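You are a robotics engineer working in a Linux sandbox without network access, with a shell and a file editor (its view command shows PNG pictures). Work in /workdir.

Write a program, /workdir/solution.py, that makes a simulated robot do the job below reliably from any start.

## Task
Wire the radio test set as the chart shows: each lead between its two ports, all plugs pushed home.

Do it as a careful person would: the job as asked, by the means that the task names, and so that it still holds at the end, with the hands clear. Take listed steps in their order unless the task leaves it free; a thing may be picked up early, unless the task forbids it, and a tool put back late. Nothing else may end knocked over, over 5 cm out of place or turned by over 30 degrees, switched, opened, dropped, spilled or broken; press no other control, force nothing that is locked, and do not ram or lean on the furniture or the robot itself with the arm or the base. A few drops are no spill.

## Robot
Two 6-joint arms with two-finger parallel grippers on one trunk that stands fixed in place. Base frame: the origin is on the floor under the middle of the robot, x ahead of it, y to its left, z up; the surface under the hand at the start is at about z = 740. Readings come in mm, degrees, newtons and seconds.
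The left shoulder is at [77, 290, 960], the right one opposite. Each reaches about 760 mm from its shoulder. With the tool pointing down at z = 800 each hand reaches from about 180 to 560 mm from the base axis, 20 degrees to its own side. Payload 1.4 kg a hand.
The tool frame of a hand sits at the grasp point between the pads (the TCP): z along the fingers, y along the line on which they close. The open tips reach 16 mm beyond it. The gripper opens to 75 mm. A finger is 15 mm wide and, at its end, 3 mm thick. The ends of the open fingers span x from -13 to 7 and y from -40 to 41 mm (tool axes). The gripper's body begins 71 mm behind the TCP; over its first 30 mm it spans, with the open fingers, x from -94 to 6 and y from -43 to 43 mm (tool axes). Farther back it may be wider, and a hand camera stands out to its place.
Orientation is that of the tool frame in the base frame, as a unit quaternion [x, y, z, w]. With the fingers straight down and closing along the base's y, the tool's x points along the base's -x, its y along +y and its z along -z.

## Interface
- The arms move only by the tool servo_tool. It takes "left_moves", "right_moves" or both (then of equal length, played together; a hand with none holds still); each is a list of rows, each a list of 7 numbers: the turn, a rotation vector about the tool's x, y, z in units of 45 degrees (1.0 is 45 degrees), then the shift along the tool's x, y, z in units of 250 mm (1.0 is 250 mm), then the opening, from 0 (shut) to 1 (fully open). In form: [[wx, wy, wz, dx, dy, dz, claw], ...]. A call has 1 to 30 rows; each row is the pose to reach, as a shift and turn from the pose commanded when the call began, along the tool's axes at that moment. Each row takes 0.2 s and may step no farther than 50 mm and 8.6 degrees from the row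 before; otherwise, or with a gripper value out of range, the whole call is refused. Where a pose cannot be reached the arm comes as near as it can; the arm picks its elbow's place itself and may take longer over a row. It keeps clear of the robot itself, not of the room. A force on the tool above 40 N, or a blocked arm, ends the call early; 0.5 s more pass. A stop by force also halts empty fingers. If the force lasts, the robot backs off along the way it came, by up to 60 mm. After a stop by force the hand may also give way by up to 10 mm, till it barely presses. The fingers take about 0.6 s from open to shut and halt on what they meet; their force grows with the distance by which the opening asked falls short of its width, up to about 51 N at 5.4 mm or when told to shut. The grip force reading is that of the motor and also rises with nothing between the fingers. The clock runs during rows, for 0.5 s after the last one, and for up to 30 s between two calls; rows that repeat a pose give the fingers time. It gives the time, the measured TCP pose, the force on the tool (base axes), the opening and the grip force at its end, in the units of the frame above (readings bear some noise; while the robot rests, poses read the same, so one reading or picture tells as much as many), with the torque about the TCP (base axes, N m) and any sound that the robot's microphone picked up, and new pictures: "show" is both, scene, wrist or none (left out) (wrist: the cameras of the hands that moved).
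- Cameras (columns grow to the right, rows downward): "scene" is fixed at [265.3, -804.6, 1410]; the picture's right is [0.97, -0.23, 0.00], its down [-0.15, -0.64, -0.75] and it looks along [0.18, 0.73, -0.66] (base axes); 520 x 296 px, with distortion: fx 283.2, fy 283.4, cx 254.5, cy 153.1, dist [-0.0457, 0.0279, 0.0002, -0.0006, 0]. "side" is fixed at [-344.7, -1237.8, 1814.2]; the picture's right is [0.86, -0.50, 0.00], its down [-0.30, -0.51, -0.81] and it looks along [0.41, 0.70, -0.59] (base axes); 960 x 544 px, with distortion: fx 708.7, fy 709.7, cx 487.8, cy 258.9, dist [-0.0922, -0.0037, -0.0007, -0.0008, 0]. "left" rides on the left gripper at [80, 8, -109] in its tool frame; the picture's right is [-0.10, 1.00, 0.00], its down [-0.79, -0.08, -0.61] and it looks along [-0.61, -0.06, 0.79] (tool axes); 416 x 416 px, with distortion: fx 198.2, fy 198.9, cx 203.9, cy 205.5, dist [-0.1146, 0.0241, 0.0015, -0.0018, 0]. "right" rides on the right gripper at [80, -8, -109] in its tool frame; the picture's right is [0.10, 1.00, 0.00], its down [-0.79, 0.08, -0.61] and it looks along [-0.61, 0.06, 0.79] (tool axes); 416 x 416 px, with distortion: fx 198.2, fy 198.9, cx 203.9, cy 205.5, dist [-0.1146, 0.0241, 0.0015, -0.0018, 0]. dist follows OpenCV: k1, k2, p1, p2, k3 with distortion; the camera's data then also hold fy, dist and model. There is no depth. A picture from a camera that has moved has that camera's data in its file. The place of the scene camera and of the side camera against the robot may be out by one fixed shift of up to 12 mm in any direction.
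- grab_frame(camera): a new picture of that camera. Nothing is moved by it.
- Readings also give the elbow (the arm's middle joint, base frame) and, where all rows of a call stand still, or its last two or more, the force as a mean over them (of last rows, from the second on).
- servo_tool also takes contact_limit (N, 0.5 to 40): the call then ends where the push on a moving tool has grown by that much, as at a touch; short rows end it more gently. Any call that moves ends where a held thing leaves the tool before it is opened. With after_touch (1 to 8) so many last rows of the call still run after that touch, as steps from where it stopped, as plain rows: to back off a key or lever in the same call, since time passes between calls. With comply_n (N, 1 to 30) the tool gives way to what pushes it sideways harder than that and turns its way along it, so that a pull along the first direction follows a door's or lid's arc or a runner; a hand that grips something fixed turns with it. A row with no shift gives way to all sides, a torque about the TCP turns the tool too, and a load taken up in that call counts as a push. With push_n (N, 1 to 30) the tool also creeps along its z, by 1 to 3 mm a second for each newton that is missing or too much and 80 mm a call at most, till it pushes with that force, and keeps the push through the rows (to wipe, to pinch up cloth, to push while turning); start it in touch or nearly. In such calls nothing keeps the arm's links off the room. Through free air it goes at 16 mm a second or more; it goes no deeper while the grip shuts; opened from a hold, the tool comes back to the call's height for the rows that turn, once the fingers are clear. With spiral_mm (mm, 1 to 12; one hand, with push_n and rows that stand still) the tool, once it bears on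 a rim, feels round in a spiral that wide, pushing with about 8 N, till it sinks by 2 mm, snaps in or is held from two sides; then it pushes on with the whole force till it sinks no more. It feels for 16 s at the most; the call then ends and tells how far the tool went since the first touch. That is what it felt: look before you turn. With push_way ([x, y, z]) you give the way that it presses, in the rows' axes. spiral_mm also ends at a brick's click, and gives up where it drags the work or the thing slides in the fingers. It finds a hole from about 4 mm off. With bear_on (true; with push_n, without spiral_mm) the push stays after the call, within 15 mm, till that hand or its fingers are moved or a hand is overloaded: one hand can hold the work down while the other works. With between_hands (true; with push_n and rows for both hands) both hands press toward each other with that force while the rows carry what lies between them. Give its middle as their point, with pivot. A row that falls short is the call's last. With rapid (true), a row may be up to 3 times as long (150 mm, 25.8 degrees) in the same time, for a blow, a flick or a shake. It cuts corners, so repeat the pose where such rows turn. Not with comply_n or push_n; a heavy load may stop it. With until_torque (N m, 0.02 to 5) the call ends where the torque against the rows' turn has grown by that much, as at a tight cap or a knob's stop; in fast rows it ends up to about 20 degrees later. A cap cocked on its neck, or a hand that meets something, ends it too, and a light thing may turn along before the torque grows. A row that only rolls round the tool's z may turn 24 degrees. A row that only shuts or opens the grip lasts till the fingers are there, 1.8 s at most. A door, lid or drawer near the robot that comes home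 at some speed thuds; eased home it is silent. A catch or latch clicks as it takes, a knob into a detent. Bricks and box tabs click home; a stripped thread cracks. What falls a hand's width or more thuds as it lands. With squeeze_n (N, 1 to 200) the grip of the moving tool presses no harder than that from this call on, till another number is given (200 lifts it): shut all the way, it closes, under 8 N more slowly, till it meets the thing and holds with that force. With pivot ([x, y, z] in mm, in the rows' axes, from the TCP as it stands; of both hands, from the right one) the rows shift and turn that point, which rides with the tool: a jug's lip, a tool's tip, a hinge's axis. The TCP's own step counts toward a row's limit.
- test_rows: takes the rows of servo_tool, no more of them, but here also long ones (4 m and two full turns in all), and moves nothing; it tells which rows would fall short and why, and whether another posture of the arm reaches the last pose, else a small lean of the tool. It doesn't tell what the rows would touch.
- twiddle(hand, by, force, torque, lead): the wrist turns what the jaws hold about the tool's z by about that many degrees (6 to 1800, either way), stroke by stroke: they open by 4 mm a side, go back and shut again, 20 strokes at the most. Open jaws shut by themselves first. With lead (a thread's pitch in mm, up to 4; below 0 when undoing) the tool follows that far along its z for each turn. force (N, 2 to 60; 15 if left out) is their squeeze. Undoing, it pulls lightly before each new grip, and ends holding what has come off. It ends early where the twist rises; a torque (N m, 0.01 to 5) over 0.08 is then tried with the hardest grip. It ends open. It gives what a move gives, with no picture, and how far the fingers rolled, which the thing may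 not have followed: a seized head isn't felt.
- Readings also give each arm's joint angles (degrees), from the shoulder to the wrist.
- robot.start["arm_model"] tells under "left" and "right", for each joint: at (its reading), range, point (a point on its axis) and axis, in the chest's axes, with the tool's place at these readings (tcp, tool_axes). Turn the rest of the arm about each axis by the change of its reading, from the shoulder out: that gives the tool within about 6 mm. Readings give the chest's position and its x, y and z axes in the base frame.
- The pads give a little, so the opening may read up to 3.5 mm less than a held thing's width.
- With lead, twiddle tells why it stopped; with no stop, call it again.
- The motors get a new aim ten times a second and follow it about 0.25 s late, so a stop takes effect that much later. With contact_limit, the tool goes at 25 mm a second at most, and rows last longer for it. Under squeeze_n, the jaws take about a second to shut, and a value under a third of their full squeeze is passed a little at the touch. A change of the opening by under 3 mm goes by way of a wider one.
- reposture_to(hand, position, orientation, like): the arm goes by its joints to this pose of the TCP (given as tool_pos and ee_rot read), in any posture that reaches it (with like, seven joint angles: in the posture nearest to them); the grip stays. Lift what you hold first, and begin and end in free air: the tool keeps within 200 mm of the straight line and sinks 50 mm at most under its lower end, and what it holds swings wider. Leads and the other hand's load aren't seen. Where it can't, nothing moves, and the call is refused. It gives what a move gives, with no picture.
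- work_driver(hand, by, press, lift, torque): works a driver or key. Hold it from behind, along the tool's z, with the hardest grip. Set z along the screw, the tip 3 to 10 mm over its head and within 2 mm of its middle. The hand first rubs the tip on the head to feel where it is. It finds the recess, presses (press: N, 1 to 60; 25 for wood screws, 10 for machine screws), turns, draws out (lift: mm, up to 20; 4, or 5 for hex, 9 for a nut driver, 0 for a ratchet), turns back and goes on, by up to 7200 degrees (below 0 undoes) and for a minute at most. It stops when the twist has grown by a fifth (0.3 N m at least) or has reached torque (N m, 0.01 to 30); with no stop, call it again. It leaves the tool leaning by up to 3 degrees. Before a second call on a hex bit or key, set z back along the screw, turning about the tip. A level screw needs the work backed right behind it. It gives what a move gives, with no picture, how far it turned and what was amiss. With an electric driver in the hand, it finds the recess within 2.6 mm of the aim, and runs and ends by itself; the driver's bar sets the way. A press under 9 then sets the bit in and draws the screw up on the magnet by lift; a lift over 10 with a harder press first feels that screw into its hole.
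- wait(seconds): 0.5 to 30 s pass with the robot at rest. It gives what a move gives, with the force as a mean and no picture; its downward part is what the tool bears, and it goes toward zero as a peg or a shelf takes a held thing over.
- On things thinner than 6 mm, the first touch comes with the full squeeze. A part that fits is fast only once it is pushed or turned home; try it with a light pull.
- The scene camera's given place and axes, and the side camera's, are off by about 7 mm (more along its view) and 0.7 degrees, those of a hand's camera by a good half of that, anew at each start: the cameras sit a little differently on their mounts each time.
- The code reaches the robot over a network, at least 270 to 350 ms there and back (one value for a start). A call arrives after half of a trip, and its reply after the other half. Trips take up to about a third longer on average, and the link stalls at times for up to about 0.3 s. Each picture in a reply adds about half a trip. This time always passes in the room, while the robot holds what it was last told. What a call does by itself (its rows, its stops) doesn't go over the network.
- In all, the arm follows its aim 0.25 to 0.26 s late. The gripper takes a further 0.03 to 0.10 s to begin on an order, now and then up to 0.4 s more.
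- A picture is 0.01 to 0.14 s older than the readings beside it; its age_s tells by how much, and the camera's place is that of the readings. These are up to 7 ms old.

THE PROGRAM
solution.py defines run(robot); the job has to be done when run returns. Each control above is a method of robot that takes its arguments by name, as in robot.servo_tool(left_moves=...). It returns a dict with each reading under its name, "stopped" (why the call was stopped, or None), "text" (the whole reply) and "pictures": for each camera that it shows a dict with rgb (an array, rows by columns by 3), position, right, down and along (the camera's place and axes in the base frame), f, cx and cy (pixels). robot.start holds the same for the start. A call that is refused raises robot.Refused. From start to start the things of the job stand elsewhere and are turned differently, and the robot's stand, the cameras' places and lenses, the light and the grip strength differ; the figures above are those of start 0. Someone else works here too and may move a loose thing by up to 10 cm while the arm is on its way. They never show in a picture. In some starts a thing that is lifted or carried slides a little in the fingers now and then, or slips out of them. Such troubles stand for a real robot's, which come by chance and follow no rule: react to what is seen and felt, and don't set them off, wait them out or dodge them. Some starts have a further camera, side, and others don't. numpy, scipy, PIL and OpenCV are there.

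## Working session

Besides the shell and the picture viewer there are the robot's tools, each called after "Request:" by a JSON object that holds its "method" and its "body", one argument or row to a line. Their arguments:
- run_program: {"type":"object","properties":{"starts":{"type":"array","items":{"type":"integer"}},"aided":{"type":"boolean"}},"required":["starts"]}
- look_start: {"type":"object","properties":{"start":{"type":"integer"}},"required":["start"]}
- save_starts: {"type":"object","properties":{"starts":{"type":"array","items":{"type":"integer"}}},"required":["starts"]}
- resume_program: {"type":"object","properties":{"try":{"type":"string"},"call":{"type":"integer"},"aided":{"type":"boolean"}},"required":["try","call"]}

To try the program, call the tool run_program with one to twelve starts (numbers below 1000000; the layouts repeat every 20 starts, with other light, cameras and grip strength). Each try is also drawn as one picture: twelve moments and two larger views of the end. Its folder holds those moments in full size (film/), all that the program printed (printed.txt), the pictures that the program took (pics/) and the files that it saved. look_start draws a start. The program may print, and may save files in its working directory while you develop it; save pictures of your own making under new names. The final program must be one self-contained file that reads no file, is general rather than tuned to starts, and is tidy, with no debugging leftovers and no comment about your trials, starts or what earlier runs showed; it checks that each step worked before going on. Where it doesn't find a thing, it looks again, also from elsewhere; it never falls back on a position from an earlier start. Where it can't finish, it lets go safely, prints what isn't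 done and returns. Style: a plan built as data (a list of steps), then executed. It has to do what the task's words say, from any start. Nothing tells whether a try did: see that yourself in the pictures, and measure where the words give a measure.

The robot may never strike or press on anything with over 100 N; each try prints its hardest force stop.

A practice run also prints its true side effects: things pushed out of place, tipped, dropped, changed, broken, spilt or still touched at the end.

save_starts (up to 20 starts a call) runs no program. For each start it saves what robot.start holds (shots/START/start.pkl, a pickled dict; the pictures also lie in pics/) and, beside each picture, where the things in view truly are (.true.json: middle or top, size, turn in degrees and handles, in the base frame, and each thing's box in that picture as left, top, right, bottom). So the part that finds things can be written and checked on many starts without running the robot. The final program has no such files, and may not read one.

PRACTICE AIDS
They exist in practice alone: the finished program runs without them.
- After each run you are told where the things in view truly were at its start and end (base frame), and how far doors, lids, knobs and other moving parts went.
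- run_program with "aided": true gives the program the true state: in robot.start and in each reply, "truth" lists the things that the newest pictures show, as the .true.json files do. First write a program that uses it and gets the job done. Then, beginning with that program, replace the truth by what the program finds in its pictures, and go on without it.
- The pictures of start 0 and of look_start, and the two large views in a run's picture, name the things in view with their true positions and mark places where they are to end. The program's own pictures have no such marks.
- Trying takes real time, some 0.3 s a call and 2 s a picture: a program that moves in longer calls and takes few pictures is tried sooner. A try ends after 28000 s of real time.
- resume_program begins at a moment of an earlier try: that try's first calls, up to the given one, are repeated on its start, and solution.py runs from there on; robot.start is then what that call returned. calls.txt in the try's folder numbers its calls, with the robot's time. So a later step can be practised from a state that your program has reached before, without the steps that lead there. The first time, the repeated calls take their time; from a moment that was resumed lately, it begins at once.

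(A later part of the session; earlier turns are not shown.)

```bash
cd /workdir; ls; ls dev; cat dev/base.py; cat dev/e3.py
```

```text
dev
mont.py
pics
runs
shots
solution.py
start0
v
ba0.py
ba1.py
ba2.py
ba3.py
base.py
col0.py
dims.py
e1.py
e2.py
e3.py
fing.py
geo0.py
geo1.py
mont.py
plug0.py
vis0.py
import numpy as np, cv2, pickle, time
from scipy.spatial.transform import Rotation as Rot

def tool_rot(pitch, yaw=0.0, roll=0.0):
    R0 = np.array([[-1.,0,0],[0,1,0],[0,0,-1]])
    return Rot.from_euler('ZXY',[yaw,roll,-pitch],degrees=True).as_matrix() @ R0

def angles(R):
    R0 = np.array([[-1.,0,0],[0,1,0],[0,0,-1]])
    y,r,p = Rot.from_matrix(R@R0.T).as_euler('ZXY',degrees=True)
    return np.array([-p,y,r])

LOG=[]
class Arm:
    def __init__(s, robot, side):
        s.robot, s.side = robot, side
        s.take(robot.start)
        s.cp, s.cR = s.p.copy(), s.R.copy()
        s.claw = 1.0
    def take(s, r):
        s.r = r
        s.p = np.array(r[s.side+'_tool_pos']); s.R = Rot.from_quat(r[s.side+'_ee_rot']).as_matrix()
        s.f = np.array(r[s.side+'_wrist_force']); s.w = r[s.side+'_grip_width']
    def rows(s, p, R, claw, step=40, turn=7.5, hold=0):
        d = s.cR.T@(np.array(p,float)-s.cp); w = Rot.from_matrix(s.cR.T@R).as_rotvec(degrees=True)
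        n = int(max(1,np.ceil(np.linalg.norm(d)/step),np.ceil(np.linalg.norm(w)/turn)))
        out=[list(w*(i+1)/n/45)+list(d*(i+1)/n/250)+[claw] for i in range(n)]
        return [[float(x) for x in r] for r in out+[out[-1]]*hold]
    def go(s, p, R=None, claw=None, step=40, turn=7.5, hold=0, tag='', **kw):
        R = s.cR if R is None else R
        s.claw = s.claw if claw is None else claw
        r = s.robot.servo_tool(**{s.side+'_moves': s.rows(p,R,s.claw,step,turn,hold)}, **kw)
        s.cp, s.cR = np.array(p,float), R
        s.take(r)
        LOG.append(dict(tag=tag,side=s.side,cp=s.cp.copy(),cR=s.cR.copy(),r=r))
        print(f"{tag} {s.side} t={r['clock']:.1f} cmd {np.round(s.cp,1)} {np.round(angles(s.cR),1)} err {np.round(s.p-s.cp,1)} {np.round(angles(s.R)-angles(s.cR),1)} f {s.f} w {s.w} q {r[s.side+'_joint angles']} stop {r['stopped']}")
        return r
    def snap(s, tag=''):
        r = s.robot.grab_frame(camera=s.side)
        LOG.append(dict(tag=tag,side=s.side,cp=s.cp.copy(),cR=s.cR.copy(),r=r,read=s.r))
        return r
def dump():
    pickle.dump(LOG,open('log.pkl','wb'))
def run(robot):
    L,Rr = Arm(robot,'left'),Arm(robot,'right')
    Rr.go([300,-420,980],tool_rot(0),tag='park')
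    for p in ([400,250,800],[420,20,800]):
        p=np.array(p,float)
        L.go(p+[-30,0,40],tool_rot(45),claw=.3,tag='a')
        L.go(p,tag='b')
        for i in range(2): L.go(p,hold=5,tag='hold')
        for ax in range(3):
            e=np.eye(3)[ax]
            for k in (2,4,6,8,6,4,2,0,-2,-4,-6,-8,0):
                L.go(p+e*k,tag=f'step{ax}')
        for amp in (8,):
            for rep in range(2):
                rows=[]
                for i,a in enumerate([1,-.85,.7,-.55,.4,-.28,.16,0,0]):
                    rows.append([0,0,0,a*amp/250*.7,a*amp/250*.7,a*amp/250*.3,.3])
                r=robot.servo_tool(left_moves=rows); L.go(L.cp,tag='dither')
                L.go(p+[10,10,10],tag='away'); L.go(p,tag='back')
    L.go([400,330,775],tag='over',hold=2)
    for lim in (4,):
        r=L.go([400,330,740],tag='touch',contact_limit=lim); print(r['text'])
        for i in range(2):
            r=robot.servo_tool(left_moves=[[0,0,0,0,0,0,.3]]*3); print(r['left_tool_pos'],r['left_mean force'])
        for i in range(6):
            d=L.R.T@[0,0,-2.]/250
            r=robot.servo_tool(left_moves=[[0,0,0,*d,.3]]*3); print('down',r['left_tool_pos'],r['left_mean force'],r['stopped'],r['left_joint angles'])
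        for i in range(12):
            d=L.R.T@[0,0,2.]/250
            r=robot.servo_tool(left_moves=[[0,0,0,*d,.3]]*3); print('up',r['left_tool_pos'],r['left_mean force'],r['stopped'],r['left_joint angles'])
    dump()
```

```bash
cd /workdir; cat dev/vis0.py; cat dev/ba0.py; cat dev/ba1.py
```

```text
import numpy as np, cv2, pickle
from scipy.spatial.transform import Rotation as Rot
TABLE=740.
def arc(cx,cy,rx,ry,a,b):
    t=np.radians(np.linspace(a,b,9)); return list(zip(cx+rx*np.cos(t),cy+ry*np.sin(t)))
# letter: advance, strokes; cap height 1
GLYPHS={
 'A':(1.05,[[(.14,0),(.52,1),(.90,0)],[(.27,.33),(.77,.33)]]),
 'B':(1.05,[[(.2,0),(.2,1)],[(.2,.92)]+arc(.6,.72,.22,.2,90,-90)+[(.2,.52)]+arc(.62,.3,.26,.22,90,-90)+[(.2,.08)]]),
 'C':(1.05,[arc(.55,.5,.39,.43,35,325)]),
 'D':(1.05,[[(.2,0),(.2,1)],[(.2,.92)]+arc(.5,.5,.38,.42,90,-90)+[(.2,.08)]]),
 'I':(.40,[[(.2,0),(.2,1)]]),
 'L':(.89,[[(.2,1),(.2,.08),(.85,.08)]]),
 'M':(1.21,[[(.19,0),(.2,1),(.605,.05),(1.01,1),(1.02,0)]]),
 'N':(1.05,[[(.19,0),(.2,1),(.85,0),(.86,1)]]),
 'R':(1.05,[[(.2,0),(.2,1)],[(.2,.92)]+arc(.6,.69,.26,.23,90,-90)+[(.2,.46)],[(.58,.46),(.89,0)]]),
 'T':(.89,[[(.02,.92),(.87,.92)],[(.445,.92),(.445,0)]]),
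 'U':(1.05,[[(.19,1)]+arc(.52,.38,.33,.31,180,360)+[(.85,1)]]),
 'X':(.97,[[(.13,0),(.82,1)],[(.15,1),(.84,0)]])}
UNITS={'analyser':dict(W=210,H=120,ink=1,pitch=55,ports=['LAN','TX','RX'],y=310,pv=22,lv=44.3,cap=11.4),
       'switch':dict(W=330,H=58,ink=-1,pitch=52,ports=['LAN','A','B','C','D','DC'],y=-20,pv=22,lv=44.3,cap=11.4),
       'chamber':dict(W=210,H=112,ink=-1,pitch=55,ports=['MAIN','AUX','DC'],y=-350,pv=22,lv=44.3,cap=11.4)}
def port_u(U,i): return (i-(len(U['ports'])-1)/2)*U['pitch']
def draw_face(U,s=4):
    W,H=U['W'],64
    im=np.zeros((int(H*s),int(W*s)),np.uint8)
    P=lambda p:np.round((np.c_[np.array(p)[:,0]+W/2,H-np.array(p)[:,1]]*s-.5)*16).astype(np.int32)
    for i,n in enumerate(U['ports']):
        u=port_u(U,i); cap=U['cap']*(0.92 if n=='MAIN' else 1)
        x=u-cap*sum(GLYPHS[c][0] for c in n)/2
        t=np.zeros_like(im)
        for c in n:
            for st in GLYPHS[c][1]:
                cv2.polylines(t,[P(np.array(st)*cap+[x,U['lv']-cap/2])],False,255,int(round(.18*cap*s))-1,cv2.LINE_AA,4)
            x+=cap*GLYPHS[c][0]
        t[:int(round((H-U['lv']-cap/2)*s))]=0; t[int(round((H-U['lv']+cap/2)*s)):]=0
        im|=t
        o=np.array([(-6.5,-4.7),(6.5,-4.7),(6.5,4.7),(-6.5,4.7)]) if n=='LAN' else np.array(arc(0,0,3.6,3.6,0,180)+arc(0,0,3.6,3.6,180,360))
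        if U['ink']<0: cv2.fillPoly(im,[P(o+[u,U['pv']])],255,cv2.LINE_AA,4)
    return im.astype(np.float32)/255
class View:
    def __init__(s,pic):
        s.rgb=pic['rgb']; s.R=np.array([pic['right'],pic['down'],pic['along']],float).T
        s.R=Rot.from_matrix(s.R).as_matrix(); s.t=np.array(pic['position'],float)
        s.R0,s.t0=s.R.copy(),s.t.copy()
        s.f=np.array([pic['f'],pic['fy']]); s.c=np.array([pic['cx'],pic['cy']]); s.d=np.array(pic['dist'],float)
        s.gray=cv2.cvtColor(s.rgb,cv2.COLOR_RGB2GRAY).astype(np.float32)
    def pix(s,C):
        z=np.maximum(C[...,2],1e-3); x=np.clip(C[...,0]/z,-2.2,2.2); y=np.clip(C[...,1]/z,-2.2,2.2)
        r=x*x+y*y; k1,k2,p1,p2,k3=s.d; g=1+r*(k1+r*(k2+r*k3))
        return np.stack([x*g+2*p1*x*y+p2*(r+2*x*x),y*g+p1*(r+2*y*y)+2*p2*x*y],-1)*s.f+s.c
    def proj(s,X,R=None,t=None):
        return s.pix((X-(s.t if t is None else t))@(s.R if R is None else R))
    def sample(s,im,X):
        return cv2.remap(im,s.proj(X).astype(np.float32),None,cv2.INTER_LINEAR,borderMode=cv2.BORDER_REPLICATE)
def face_pts(pose,u,v):
    x,y,a=pose; u=np.asarray(u,float); v=np.asarray(v,float)
    return np.stack([x+u*np.sin(a),y-u*np.cos(a),TABLE+v+0*u],-1)
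def inkness(view,sign):
    g=np.log(cv2.GaussianBlur(view.gray,(0,0),.6)+25)*sign
    return np.minimum(cv2.morphologyEx(g,cv2.MORPH_TOPHAT,np.ones((11,11),np.uint8)),.6)
def search(view,U):
    ink=cv2.GaussianBlur(inkness(view,U['ink']),(0,0),1.0)
    T=cv2.resize(cv2.GaussianBlur(draw_face(U,4),(0,0),8),None,fx=1/8,fy=1/8,interpolation=cv2.INTER_AREA)[5:27,6:-6]
    h,w=T.shape; best=(-1,)
    u,v=np.meshgrid(np.arange(-w-140,w+140,2.)+1,np.arange(54+40,10-40,-2.)-1)
    for x in range(430,620,14):
        for a in np.radians([-15,-9,-3,3,9,15]):
            for r in np.radians([-7.5,-5,-2.5,0,2.5,5,7.5]):
                X=face_pts((x,U['y'],a),u*np.cos(r)-(v-32)*np.sin(r),32+u*np.sin(r)+(v-32)*np.cos(r))
                m=cv2.matchTemplate(view.sample(ink,X),T,cv2.TM_CCOEFF_NORMED)
                _,sc,_,(j,i)=cv2.minMaxLoc(m)
                if sc>best[0]: best=(sc,x,a,r,X[i:i+h,j:j+w])
    return best
if __name__=='__main__':
    import time
    L=[e for e in pickle.load(open('runs/003_start0/log.pkl','rb')) if e['tag']=='cal']
    print(len(L))
    for k in (1,4,6,23,24,25,30,31):
        v=View(L[k]['r']['pictures'][L[k]['side']])
        for n,U in UNITS.items():
            t=time.time(); b=search(v,U); print(k,n,np.round(b[0],2),b[1],np.degrees(b[2:4]).round(),b[4].mean((0,1)).round(),round(time.time()-t,1))
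    cv2.imwrite('v/a.png',np.vstack([np.pad(draw_face(U),((0,0),(0,(320-U['W'])*4))) for U in UNITS.values()])*255)
import sys; sys.path.insert(0,'dev')
from vis0 import *
from scipy.optimize import least_squares
def twists(model,q):
    R=np.eye(3); t=np.zeros(3); out=[]
    for j in (0,1,3,4,5,6):
        a=np.array(model['axis'][j]); a/=np.linalg.norm(a); p=np.array(model['point'][j])
        out.append((R@a,R@p+t+[0,0,960]))
        Rj=Rot.from_rotvec(a*np.radians(q[j]-model['at'][j])).as_matrix()
        t=R@(p-Rj@p)+t; R=R@Rj
    return out, R@np.array(model['tcp'])+t+[0,0,960], R@np.array(model['tool_axes']).T
def marks(U):
    out=[]
    for i,n in enumerate(U['ports']):
        u=port_u(U,i); w=U['cap']*sum(GLYPHS[c][0] for c in n)/2
        out.append((u,U['lv'],w+3,9))
        out.append((u,U['pv'],10 if n=='LAN' else 7.5,7.5))
    return out
S=2
def face_img(U):
    T=draw_face(U,4)
    if U['ink']>0:
        V=dict(U,ink=-1); ports=draw_face(V,4)-T
        ring=cv2.dilate(ports,cv2.getStructuringElement(cv2.MORPH_ELLIPSE,(5,5)))
        ports=cv2.erode(ports,np.ones((3,3)))
        T=T+(ring-ports)*.3-ports*.15
    return cv2.resize(T*U['ink'],None,fx=S/4,fy=S/4,interpolation=cv2.INTER_AREA)
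FI={n:face_img(U) for n,U in UNITS.items()}
def measure(view,name,pose,rad):
    U=UNITS[name]; out=[]
    for k,(u,v,w,h) in enumerate(marks(U)):
        c=face_pts(pose,[u,u+1,u],[v,v,v+1]); p=view.proj(c)
        if not (8<p[0].min() and p[0].max()<408): continue
        su,sv=np.linalg.norm(p[1]-p[0]),np.linalg.norm(p[2]-p[0])
        if min(su,sv)<.3: continue
        j0,j1=[int(round((u+U['W']/2+d)*S)) for d in (-w,w)]; i0,i1=[int(round((64-v+d)*S)) for d in (-h,h)]
        T=cv2.GaussianBlur(FI[name],(0,0),.8*S/su,sigmaY=.8*S/sv)[i0:i1,j0:j1]
        r=int(rad*S)
        uu,vv=np.meshgrid((np.arange(j0-r,j1+r)+.5)/S-U['W']/2,64-(np.arange(i0-r,i1+r)+.5)/S)
        I=view.sample(view.gray,face_pts(pose,uu,vv))
        m=cv2.matchTemplate(I,T,cv2.TM_CCOEFF_NORMED); _,sc,_,(j,i)=cv2.minMaxLoc(m)
        if sc<.75 or min(i,j)==0 or max(i,j)==2*r: continue
        dj=.5*(m[i,j-1]-m[i,j+1])/(m[i,j-1]-2*m[i,j]+m[i,j+1]); di=.5*(m[i-1,j]-m[i+1,j])/(m[i-1,j]-2*m[i,j]+m[i+1,j])
        out.append((name,k,view.proj(face_pts(pose,u+(j+dj-r)/S,v-(i+di-r)/S)),sc))
    return out
def fitpose(view,obs,poses,sig=(8,.07)):
    X=np.array([face_pts(poses[n],*marks(UNITS[n])[k][:2]) for n,k,_,_ in obs]); P=np.array([o[2] for o in obs])
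    def f(d): return np.r_[(view.proj(X,Rot.from_rotvec(d[3:]).as_matrix()@view.R0,view.t0+d[:3])-P).ravel()/.4,d[:3]/sig[0],d[3:]/sig[1]]
    r=least_squares(f,np.zeros(6),loss='soft_l1'); d=r.x
    view.R,view.t=Rot.from_rotvec(d[3:]).as_matrix()@view.R0,view.t0+d[:3]
    return d,np.linalg.norm(r.fun[:-6].reshape(-1,2),axis=1)*.4
def load(run,start):
    am=pickle.load(open(f'shots/{start}/start.pkl','rb'))['arm_model']
    V=[]
    for e in pickle.load(open(f'runs/{run}/log.pkl','rb')):
        if e['tag']!='cal': continue
        s=e['side']; v=View(e['r']['pictures'][s]); v.side=s; v.q=np.array(e['r'][s+'_joint angles']); v.e=e
        v.tp=np.array(e['r'][s+'_tool_pos']); v.tR=Rot.from_quat(e['r'][s+'_ee_rot']).as_matrix()
        v.tw,p,R=twists(am[s],v.q); v.fkerr=(p-v.tp,Rot.from_matrix(R@v.tR.T).as_rotvec(degrees=True)); v.run=run
        V.append(v)
    return V
if __name__=='__main__':
  for run,st in (('003_start0',0),('003_start2',2)):
    V=load(run,st)
    print(np.round(V[5].fkerr,2),np.round(V[30].fkerr,2))
    res=[{n:search(v,U) for n,U in UNITS.items()} for v in V]
    for k,r in enumerate(res): print(k,{n:(round(b[0],2),b[4].mean((0,1)).round().tolist(),np.degrees(b[2:4]).round().tolist()) for n,b in r.items() if b[0]>.75})
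    pickle.dump(res,open(f'v/{run}_search.pkl','wb'))
import sys; sys.path.insert(0,'dev')
from ba0 import *
np.set_printoptions(precision=2,suppress=True,linewidth=200)
NAMES=list(UNITS)
def basis(v):
    """columns: twist (dt of camera, w) per parameter; sigmas"""
    cols=[];sig=[];nm=[]
    def rot(a,p): return np.r_[np.cross(a,v.t0-p),a]
    for j,(a,p) in enumerate(v.tw): cols.append(rot(a,p)); sig.append(np.radians(1.5)); nm.append(f'q{j}')
    for j in (1,2,3,4):
        a,p=v.tw[j]; w=v.tp-v.tR[:,2]*150-v.tR[:,0]*45
        if j==1: w=(w+v.tw[2][1]+v.tw[3][1])/3
        if j==2: w=(w+v.tw[3][1])/2
        tau=np.cross(w-p,[0,0,-1])@a/300
        cols.append(rot(a,p)*tau); sig.append(np.radians(1.5)); nm.append(f'g{j}')
    for i in range(3): cols.append(np.r_[v.tR[:,i],0,0,0]); sig.append(4); nm.append(f'mt{i}')
    for i in range(3): cols.append(rot(v.tR[:,i],v.tp)); sig.append(np.radians(3)); nm.append(f'mr{i}')
    for i in range(3): cols.append(np.r_[np.eye(3)[i],0,0,0]); sig.append(2); nm.append(f'bt{i}')
    for i in range(3): cols.append(rot(np.eye(3)[i],v.tp)); sig.append(np.radians(2)); nm.append(f'br{i}')
    return np.array(cols).T,np.array(sig),nm
def apply(v,d): return Rot.from_rotvec(d[3:]).as_matrix()@v.R0,v.t0+d[:3]
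def solve(V,poses,pix=.3,free=(.5,.15),geo=False):
    for v in V: v.B,sig,nm=basis(v)
    n=len(sig); NL=sum(2*len(U['ports']) for U in UNITS.values()); off=dict(zip(NAMES,[0,6,18]))
    fs=np.r_[[free[0]]*3,[np.radians(free[1])]*3]
    def unpack(x): return dict(left=x[:n]*sig,right=x[n:2*n]*sig),{k:np.array(poses[k])+x[2*n+3*i:2*n+3*i+3]*[1,1,.01] for i,k in enumerate(NAMES)},x[2*n+9:2*n+9+2*NL].reshape(-1,2)
    N=2*n+9+2*NL
    def res(v,x,e):
        cal,P,g=unpack(x); R,t=apply(v,v.B@cal[v.side]+e*fs)
        X=np.array([face_pts(P[o[0]],*(o[4]+(g[off[o[0]]+o[1]] if o[1]>=0 else 0))) for o in v.obs])
        return (v.proj(X,R,t)-np.array([o[2] for o in v.obs])).ravel()/pix
    x=np.zeros(N); E=np.zeros((len(V),6)); pr=np.r_[np.ones(2*n),[1e-4]*9,[(1/4. if geo else 1e6)]*(2*NL)]
    for it in range(4):
        H=np.diag(pr); b=-pr*x; keep=[]
        for i,v in enumerate(V):
            if not v.obs: keep.append(None); continue
            r=res(v,x,E[i]); J=np.zeros((len(r),N+6))
            idx=list(range(n) if v.side=='left' else range(n,2*n))+list(range(2*n,2*n+9))+[2*n+9+2*(off[o[0]]+o[1])+k for o in v.obs if o[1]>=0 for k in (0,1)]
            for k in idx:
                y=x.copy(); y[k]+=1e-3; J[:,k]=(res(v,y,E[i])-r)*1e3
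            for k in range(6):
                y=E[i].copy(); y[k]+=1e-3; J[:,N+k]=(res(v,x,y)-r)*1e3
            w=1/np.sqrt(1+(np.repeat(np.linalg.norm(r.reshape(-1,2),axis=1),2)/(3 if it else 1e3))**2); J*=w[:,None]; r=r*w
            A=J.T@J; g=-J.T@r; D=np.linalg.inv(A[N:,N:]+np.eye(6)); ge=g[N:]-E[i]
            H+=A[:N,:N]-A[:N,N:]@D@A[N:,:N]; b+=g[:N]-A[:N,N:]@D@ge; keep.append((D,ge,A[N:,:N]))
        dx=np.linalg.solve(H,b); x+=dx
        for i,k in enumerate(keep):
            if k: E[i]+=k[0]@(k[1]-k[2]@dx)
    cal,P,g=unpack(x); allr=[]
    for i,v in enumerate(V):
        v.d6=v.B@cal[v.side]+E[i]*fs; v.R,v.t=apply(v,v.d6); v.E=E[i]*fs
        if v.obs: v.res=res(v,x,E[i]).reshape(-1,2)*pix; allr+=list(v.res)
    print('n',len(allr),'rms',np.sqrt(np.mean(np.square(allr),0)),'med',np.median(np.abs(allr),0),'E rms',np.sqrt(np.mean(E**2,0))*np.r_[[free[0]]*3,[free[1]]*3])
    return cal,P,g,nm,np.sqrt(np.diag(np.linalg.inv(H)))[:2*n]*np.r_[sig,sig]
def remeasure(V,P,rad):
    for v in V:
        v.obs=[o+(np.array(marks(UNITS[o[0]])[o[1]][:2]),) for k in NAMES for o in measure(v,k,P[k],rad)]
def process(run,st):
    V=load(run,st); S=pickle.load(open(f'v/{run}_search.pkl','rb')); c={k:[] for k in NAMES}
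    for v,r in zip(V,S):
        v.obs=[]
        for k,b in r.items():
            if b[0]>.82:
                X=b[4]; h,w=X.shape[:2]; c[k].append([*X.mean((0,1))[:2],b[2]])
                for j in (w//4,3*w//4):
                    v.obs.append((k,-1,v.proj(X[5,j]),1,np.array([2*j+1-w,43.])))
    P={k:np.median(c[k],0) for k in NAMES}
    cal,P,g,nm,sd=solve(V,P,2.)
    for rad in (7,5,4,3):
        remeasure(V,P,rad); cal,P,g,nm,sd=solve(V,P,.25,geo=True)
    print({k:(p*[1,1,57.3]).round(1).tolist() for k,p in P.items()})
    print(g.T)
    for i,k in enumerate(nm):
        f=1 if k[1]=='t' else 57.3
        print(k,f"{cal['left'][i]*f:6.2f} +-{sd[i]*f:4.2f} {cal['right'][i]*f:6.2f} +-{sd[i+len(nm)]*f:4.2f}")
    return V,P,g
if __name__=='__main__':
  for run,st in (('003_start0',0),('003_start2',2)):
    V,P,g=process(run,st)
    for v in V[::3]:
        R,t=v.R,v.t; tcp=R@v.R0.T@(v.tp-v.t0)+t
        print(v.side,v.q,len(v.obs),'tcp',tcp-v.tp,'rot',np.degrees(v.d6[3:]),'E',v.E*np.r_[1,1,1,[57.3]*3])
    pickle.dump((V,P,g),open(f'v/{run}_ba.pkl','wb'))
```

```bash
cd /workdir; cat dev/plug0.py; cat dev/fing.py; cat dev/ba3.py; cat mont.py
```

```text
import sys; sys.path.insert(0,'dev')
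from ba1 import *
import json,glob
def ring(x,ry,rz=None,n=12,ph=0):
    t=np.arange(n)*2*np.pi/n+ph; rz=ry if rz is None else rz
    return np.c_[np.full(n,x),ry*np.cos(t),rz*np.sin(t)]
def box(x,w,h): return np.array([[x,a*w/2,b*h/2] for a in (-1,1) for b in (-1,1)])
DIM={'hex':dict(f=13,r=-13,R=8.08,ch=2.,R2=5.5,b0=4.5,b1=3,bl=10,cr=5,cl=2,pr=3,pl=12),
     'yellow':dict(f=13,r=-13,w=16,h=14,ch=1.,b0=4.5,b1=3,bl=10,pw=12,ph=8,pl=15),
     'black':dict(f=13,r=-13,w=14,h=14,ch=1.,b0=4.5,b1=3,bl=10,pr=2.75,pl=12)}
def parts(kind,D=None):
    d=D or DIM[kind]
    if kind=='hex':
        P=[np.vstack([ring(d['f'],d['R'],n=6),ring(d['r']+d['ch'],d['R'],n=6),ring(d['r'],d['R2'],n=6)]),
           np.vstack([ring(d['f'],d['cr']),ring(d['f']+d['cl'],d['cr'])]),np.vstack([ring(d['f'],d['pr']),ring(d['f']+d['pl'],d['pr'])])]
    else:
        c=d['ch']; P=[np.vstack([box(d['f'],d['w'],d['h']),box(d['r']+c,d['w'],d['h']),box(d['r'],d['w']-2*c,d['h']-2*c)])]
        P.append(np.vstack([box(d['f'],d['pw'],d['ph']),box(d['f']+d['pl'],d['pw'],d['ph'])]) if kind=='yellow' else np.vstack([ring(d['f'],d['pr']),ring(d['f']+d['pl'],d['pr'])]))
    P.append(np.vstack([ring(d['r'],d['b0']),ring(d['r']-d['bl'],d['b1'])]))
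    P.append(np.vstack([ring(d['r']-d['bl'],3.),ring(d['r']-d['bl']-10,3.5)]))
    return P
def outline(view,R,t,P):
    hulls=[]
    for V in P:
        p=view.proj(V@R.T+t); i=cv2.convexHull(p.astype(np.float32),returnPoints=False).ravel()
        e=np.roll(p[i],-1,0)-p[i]; L=np.linalg.norm(e,axis=1); n=np.c_[e[:,1],-e[:,0]]/np.maximum(L,1e-6)[:,None]
        n*=np.sign(((p[i]-p.mean(0))*n).sum()); hulls.append((i,p[i],L,n))
    out=[]
    for k,(i,p,L,n) in enumerate(hulls[:-1]):
        s=np.r_[0,np.cumsum(L)]; a=np.arange(.5,s[-1],1.); j=np.searchsorted(s,a)-1; w=(a-s[j])/L[j]
        q=p[j]+(np.roll(p,-1,0)[j]-p[j])*w[:,None]; ok=np.ones(len(q),bool)
        for m,(_,p2,_,n2) in enumerate(hulls):
            if m!=k: ok&=((q[:,None]+n[j][:,None]*1.-p2)*n2).sum(-1).max(1)>.3
        out+=[(k,i[a],i[(a+1)%len(i)],b,n[a]) for a,b in zip(j[ok],w[ok])]
    return out
def opts(o,P): return np.array([P[k][a]*(1-w)+P[k][b]*w for k,a,b,w,_ in o])
def edges(img,q,n,rad=3):
    s=np.arange(-rad-1.5,rad+1.51,.5)
    I=cv2.remap(img,(q[:,None]+n[:,None]*s[:,None]).astype(np.float32),None,cv2.INTER_LINEAR)
    g=np.linalg.norm(I[:,4:]-I[:,:-4],axis=2); s=s[2:-2]; gw=g*np.exp(-.5*(s/(rad+.5))**2)
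    i=np.clip(gw.argmax(1),1,len(s)-2); r=np.arange(len(q)); a,b,c=g[r,i-1],g[r,i],g[r,i+1]
    d=np.clip(.5*(a-c)/np.minimum(a-2*b+c,-1e-3),-1,1)
    return s[i]+.5*d,b
def Rz(a): return Rot.from_euler('z',a).as_matrix()
def truth(st):
    T={}
    for f in glob.glob(f'shots/{st}/pics/*.true.json'):
        for t in json.load(open(f))['things']:
            if 'plug' in t['name']:
                a=np.radians(t['yaw']+90); c=np.array(t['centre'])-Rz(a)[:,0]*(t['size'][2]/2-13)
                T[tuple(t['centre'])]=(t['name'].split()[0],c,a)
    return list(T.values())
REF=dict(red=(190,52,47),blue=(54,98,176),orange=(204,123,46),yellow=(220,197,46),white=(220,225,222),black=(50,52,52))
def cdist(img,c,lo=.6,hi=1.25):
    c=np.array(c,np.float32); s=np.clip(img@c/(c@c),lo,hi); return np.linalg.norm(img-s[...,None]*c,axis=-1)
def pmap(view,col):
    img=view.rgb.astype(np.float32); d=cdist(img,REF[col],*((.75,1.2) if col=='white' else (.6,1.25))); m=cdist(img,(112,162,138),.5,1.35)
    return (m/(m+d+1e-3)*np.clip(1.5-d/60,0,1)).astype(np.float32)
def locate(view,col,c,a,rad):
    """2D shift of the plug's outline"""
    kind=col if col in DIM else 'hex'; P=parts(kind); R=Rz(a); p0=view.proj(c)
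    if not (25<p0.min() and p0.max()<390) or p0[1]>200 and abs(p0[0]-208)<140: return
    dist=np.linalg.norm(c-view.t)
    if dist>300 or (c-view.t)@view.R[:,2]<40: return
    o=outline(view,R,c,P); q=view.proj(opts(o,P)@R.T+c); n=np.array([x[4] for x in o]); body=np.array([x[0]==0 for x in o])
    M=pmap(view,col); sh=np.stack(np.meshgrid(*[np.arange(-rad,rad+1.)]*2),-1).reshape(-1,1,2)
    f=lambda k:cv2.remap(M,(q[body]+k*n[body]+sh).astype(np.float32),None,cv2.INTER_LINEAR)
    sc=(f(-1.5)-f(1.5)).mean(1); s=sh[sc.argmax(),0].copy()
    if sc.max()<.5: return
    img=view.rgb.astype(np.float32)
    for it in range(3):
        d,g=edges(img,q+s,n,2); w=np.minimum(g/60,1)**2/(1+(d/.6)**2)
        s+=np.linalg.solve((n.T*w)@n,(n.T*w)@d)
    d,g=edges(img,q+s,n,2)
    return p0+s,(o,q+s+n*d[:,None],n,g,kind)
if __name__=='__main__':
  V,P,g=process('003_start0',0); T=truth(0); tiles=[]
  for v in V:
    for col,c,a in T:
        r=locate(v,col,c,a,16)
        if r and np.linalg.norm(c-v.t)<150:
            o,q,n,gg,kind=r[1]; x,y=np.clip(r[0],30,385).astype(int)
            im=cv2.resize(v.rgb[y-30:y+30,x-30:x+30,::-1],None,fx=5,fy=5,interpolation=cv2.INTER_CUBIC)
            m=v.proj(opts(o,parts(kind))@Rz(a).T+c)+r[0]-v.proj(c)
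            for p in m: cv2.circle(im,tuple(np.round((p-[x-30,y-30]+.5)*5-.5).astype(int).tolist()),1,(255,0,255),-1)
            tiles.append(im); print(col,r[0]-v.proj(c),np.linalg.norm(c-v.t).round())
  from mont import mont
  mont(tiles[:18],'v/a.png',cols=6,scale=1)
import sys; sys.path.insert(0,'dev')
from plug0 import *
from mont import mont
# contour of one finger as a polyline: inner far, leading corner, trailing inner, trailing outer, outer far
def contour(d,w,s):
    xa,xb,t,sl,so,zb=d
    P=np.array([[xb-sl*30,0,zb-30],[xb,0,zb],[xa,0,16],[xa,t,16],[xa,t+so*14,2]])
    P[:,1]=s*(P[:,1]+w/2); return P
def pts(d,w):
    out=[]
    for s in (1,-1):
        P=contour(d,w,s)
        for i,n in enumerate((14,7,3,14)):
            for a in (np.arange(n)+.5)/n: out.append((P[i]*(1-a)+P[i+1]*a,P[i+1]-P[i]))
    return np.array([o[0] for o in out]),np.array([o[1] for o in out])
V=[]
for st in range(20):
    d=pickle.load(open(f'shots/{st}/start.pkl','rb'))
    for s in ('left','right'):
        v=View(d['pictures'][s]); tR=Rot.from_quat(d[s+'_ee_rot']).as_matrix(); tp=np.array(d[s+'_tool_pos'])
        v.R0,v.t0=tR.T@v.R0,tR.T@(v.t0-tp); v.R,v.t=v.R0,v.t0; v.w=d[s+'_grip_width']; v.side=s; V.append(v)
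print(np.array([v.t0 for v in V[:6]]),V[0].R0,V[1].R0)
D=np.array([6,-7,2.5,.9,.25,16.])
def pose(v,e): return Rot.from_rotvec(e[3:]*.007).as_matrix()@v.R0,v.t0+v.R0@(e[:3]*[3,3,7])
def geom(v,D,e):
    X,T=pts(D,v.w); q=v.proj(X,*pose(v,e)); t=v.proj(X+T*.01,*pose(v,e))-q; n=np.c_[t[:,1],-t[:,0]]; n/=np.linalg.norm(n,axis=1)[:,None]
    h=len(q)//2
    for sl in (slice(0,h),slice(h,None)): n[sl]*=np.sign(((q[sl]-q[sl].mean(0))*n[sl]).sum())
    return q,n
E=np.zeros((len(V),6))
for i,v in enumerate(V):
    g=np.log(v.gray+20); best=-1
    for dz in np.arange(-3,3.1,.3):
        q,n=geom(v,D,np.r_[0,0,dz,0,0,0]); sh=np.stack(np.meshgrid(*[np.arange(-14,15.)]*2),-1).reshape(-1,1,2)
        f=lambda k:cv2.remap(g,(q+k*n+sh).astype(np.float32),None,cv2.INTER_LINEAR)
        sc=np.clip(f(2)-f(-2),-.2,.5).mean(1)
        if sc.max()>best: best=sc.max(); E[i,:3]=[*(-sh[sc.argmax(),0]*(147-7*dz)/198/3),dz]
for it in range(5):
    obs=[]
    for v,e in zip(V,E):
        q,n=geom(v,D,e); d,g=edges(v.rgb.astype(np.float32),q,n,2); obs.append((q+n*d[:,None],n,np.minimum(g/80,1)))
    def r1(v,D,e,o): return np.r_[((v.proj(pts(D,v.w)[0],*pose(v,e))-o[0])*o[1]).sum(1)*o[2]/.4,e]
    def f(x): return np.concatenate([r1(v,np.r_[x[:5],16],x[5:].reshape(-1,6)[i],obs[i]) for i,v in enumerate(V)])
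    m=len(r1(V[0],D,E[0],obs[0])); sp=np.zeros((m*len(V),5+6*len(V))); sp[:,:5]=1
    for i in range(len(V)): sp[i*m:(i+1)*m,5+6*i:11+6*i]=1
    r=least_squares(f,np.r_[D[:5],E.ravel()],loss='soft_l1',jac_sparsity=sp,max_nfev=15); D=np.r_[r.x[:5],16]; E=r.x[5:].reshape(-1,6)
    print(D,np.median(np.abs(r.fun))*.4,(E[:,:3]*[3,3,7]).mean(0),(E[:,:3]*[3,3,7]).std(0),(E[:,3:]*.4).std(0))
print((E[:,:3]*[3,3,7]).T); print([pose(V[i],E[i])[1]-V[i].t0 for i in (0,1,4,5)])
tiles=[]
for i in (0,1,14,15,32,33):
    v=V[i]; im=cv2.resize((255*(v.rgb[155:245,130:290,::-1]/255.)**.6).astype(np.uint8),None,fx=4,fy=4,interpolation=cv2.INTER_CUBIC)
    for p in geom(v,D,E[i])[0]: cv2.circle(im,tuple(np.round((p-[130,155]+.5)*4-.5).astype(int).tolist()),1,(255,0,255),-1)
    tiles.append(im)
mont(tiles,'v/a.png',cols=3,scale=1)
import sys; sys.path.insert(0,'dev')
from ba2 import *
def rot(v,a,p): return np.r_[np.cross(a,v.t0-p),a]
def ex_base(v):
    c=[rot(v,a,v.tw[0][1]) for a in np.eye(3)[:2]]+[np.r_[a,0,0,0] for a in np.eye(3)]
    return np.array(c).T,[.02,.02,10,10,10],['Br0','Br1','Bt0','Bt1','Bt2']
def ex_links(v):
    B,s,n=ex_base(v); c=[]
    for j in (1,2,3):
        d=v.tw[j+1][1]-v.tw[j][1]; c.append(np.r_[d/np.linalg.norm(d),0,0,0])
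    c.append(np.r_[v.tw[1][0],0,0,0]); c.append(np.r_[np.cross(v.tw[1][0],[0,0,1]),0,0,0])
    return np.c_[B,np.array(c).T],s+[3]*5,n+['Lt1','Lt2','Lt3','Lt4','Lt5']
def ex_tilt(v):
    B,s,n=ex_links(v); c=[]
    for j in (0,1,2,3,4):
        a=v.tw[j+1][0]; d=np.cross(v.tw[j][0],a)
        if j in(1,2):
            d=v.tw[j+1][1]-v.tw[j][1]; d/=np.linalg.norm(d); c.append(rot(v,np.cross(d,a),v.tw[j+1][1]))
        c.append(rot(v,d/np.linalg.norm(d),v.tw[j+1][1]))
    return np.c_[B,np.array(c).T],s+[.01]*7,n+[f'T_{i}' for i in range(7)]
def ex_scale(v):
    B,s,n=ex_links(v); q=np.radians(v.q[[0,1,3,4,5,6]]-[20,20,120,10,90,0])
    return np.c_[B,np.array([rot(v,*v.tw[j])*q[j] for j in range(6)]).T],s+[.01]*6,n+[f'S_{i}' for i in range(6)]
def ex_back(v):
    B,s,n=ex_links(v)
    return np.c_[B,np.array([rot(v,*v.tw[j])*v.dq[j] for j in range(6)]).T],s+[.005]*6,n+[f'K_{i}' for i in range(6)]
for run,st in (('003_start0',0),('003_start2',2)):
    V,P,g=pickle.load(open(f'v/{run}_ba.pkl','rb'))
    for i,v in enumerate(V): v.dq=np.sign(v.q-V[i-1].q)[[0,1,3,4,5,6]]
    for ex in (ex_base,ex_links,ex_tilt,ex_scale,ex_back):
        print(ex.__name__); solve2(V,P,drop=('br','bt'),extra=ex,verbose=ex in(ex_base,ex_back,ex_scale))
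import cv2, sys, numpy as np
def mont(files, out, cols=3, scale=1.5, flip=True, crop=None, gamma=1.0, labels=True):
    ims=[]
    for f in files:
        im=cv2.imread(f) if isinstance(f,str) else f
        if flip: im=im[::-1,::-1]
        if crop: im=im[crop[1]:crop[3],crop[0]:crop[2]]
        if gamma!=1: im=(255*(im/255.)**gamma).astype(np.uint8)
        im=cv2.resize(np.ascontiguousarray(im),None,fx=scale,fy=scale,interpolation=cv2.INTER_CUBIC)
        if labels and isinstance(f,str): cv2.putText(im,f.split('/')[-1][:-4],(5,18),0,0.55,(255,0,255),2)
        ims.append(im)
    while len(ims)%cols: ims.append(np.zeros_like(ims[0]))
    cv2.imwrite(out,np.vstack([np.hstack(ims[i:i+cols]) for i in range(0,len(ims),cols)]))
```

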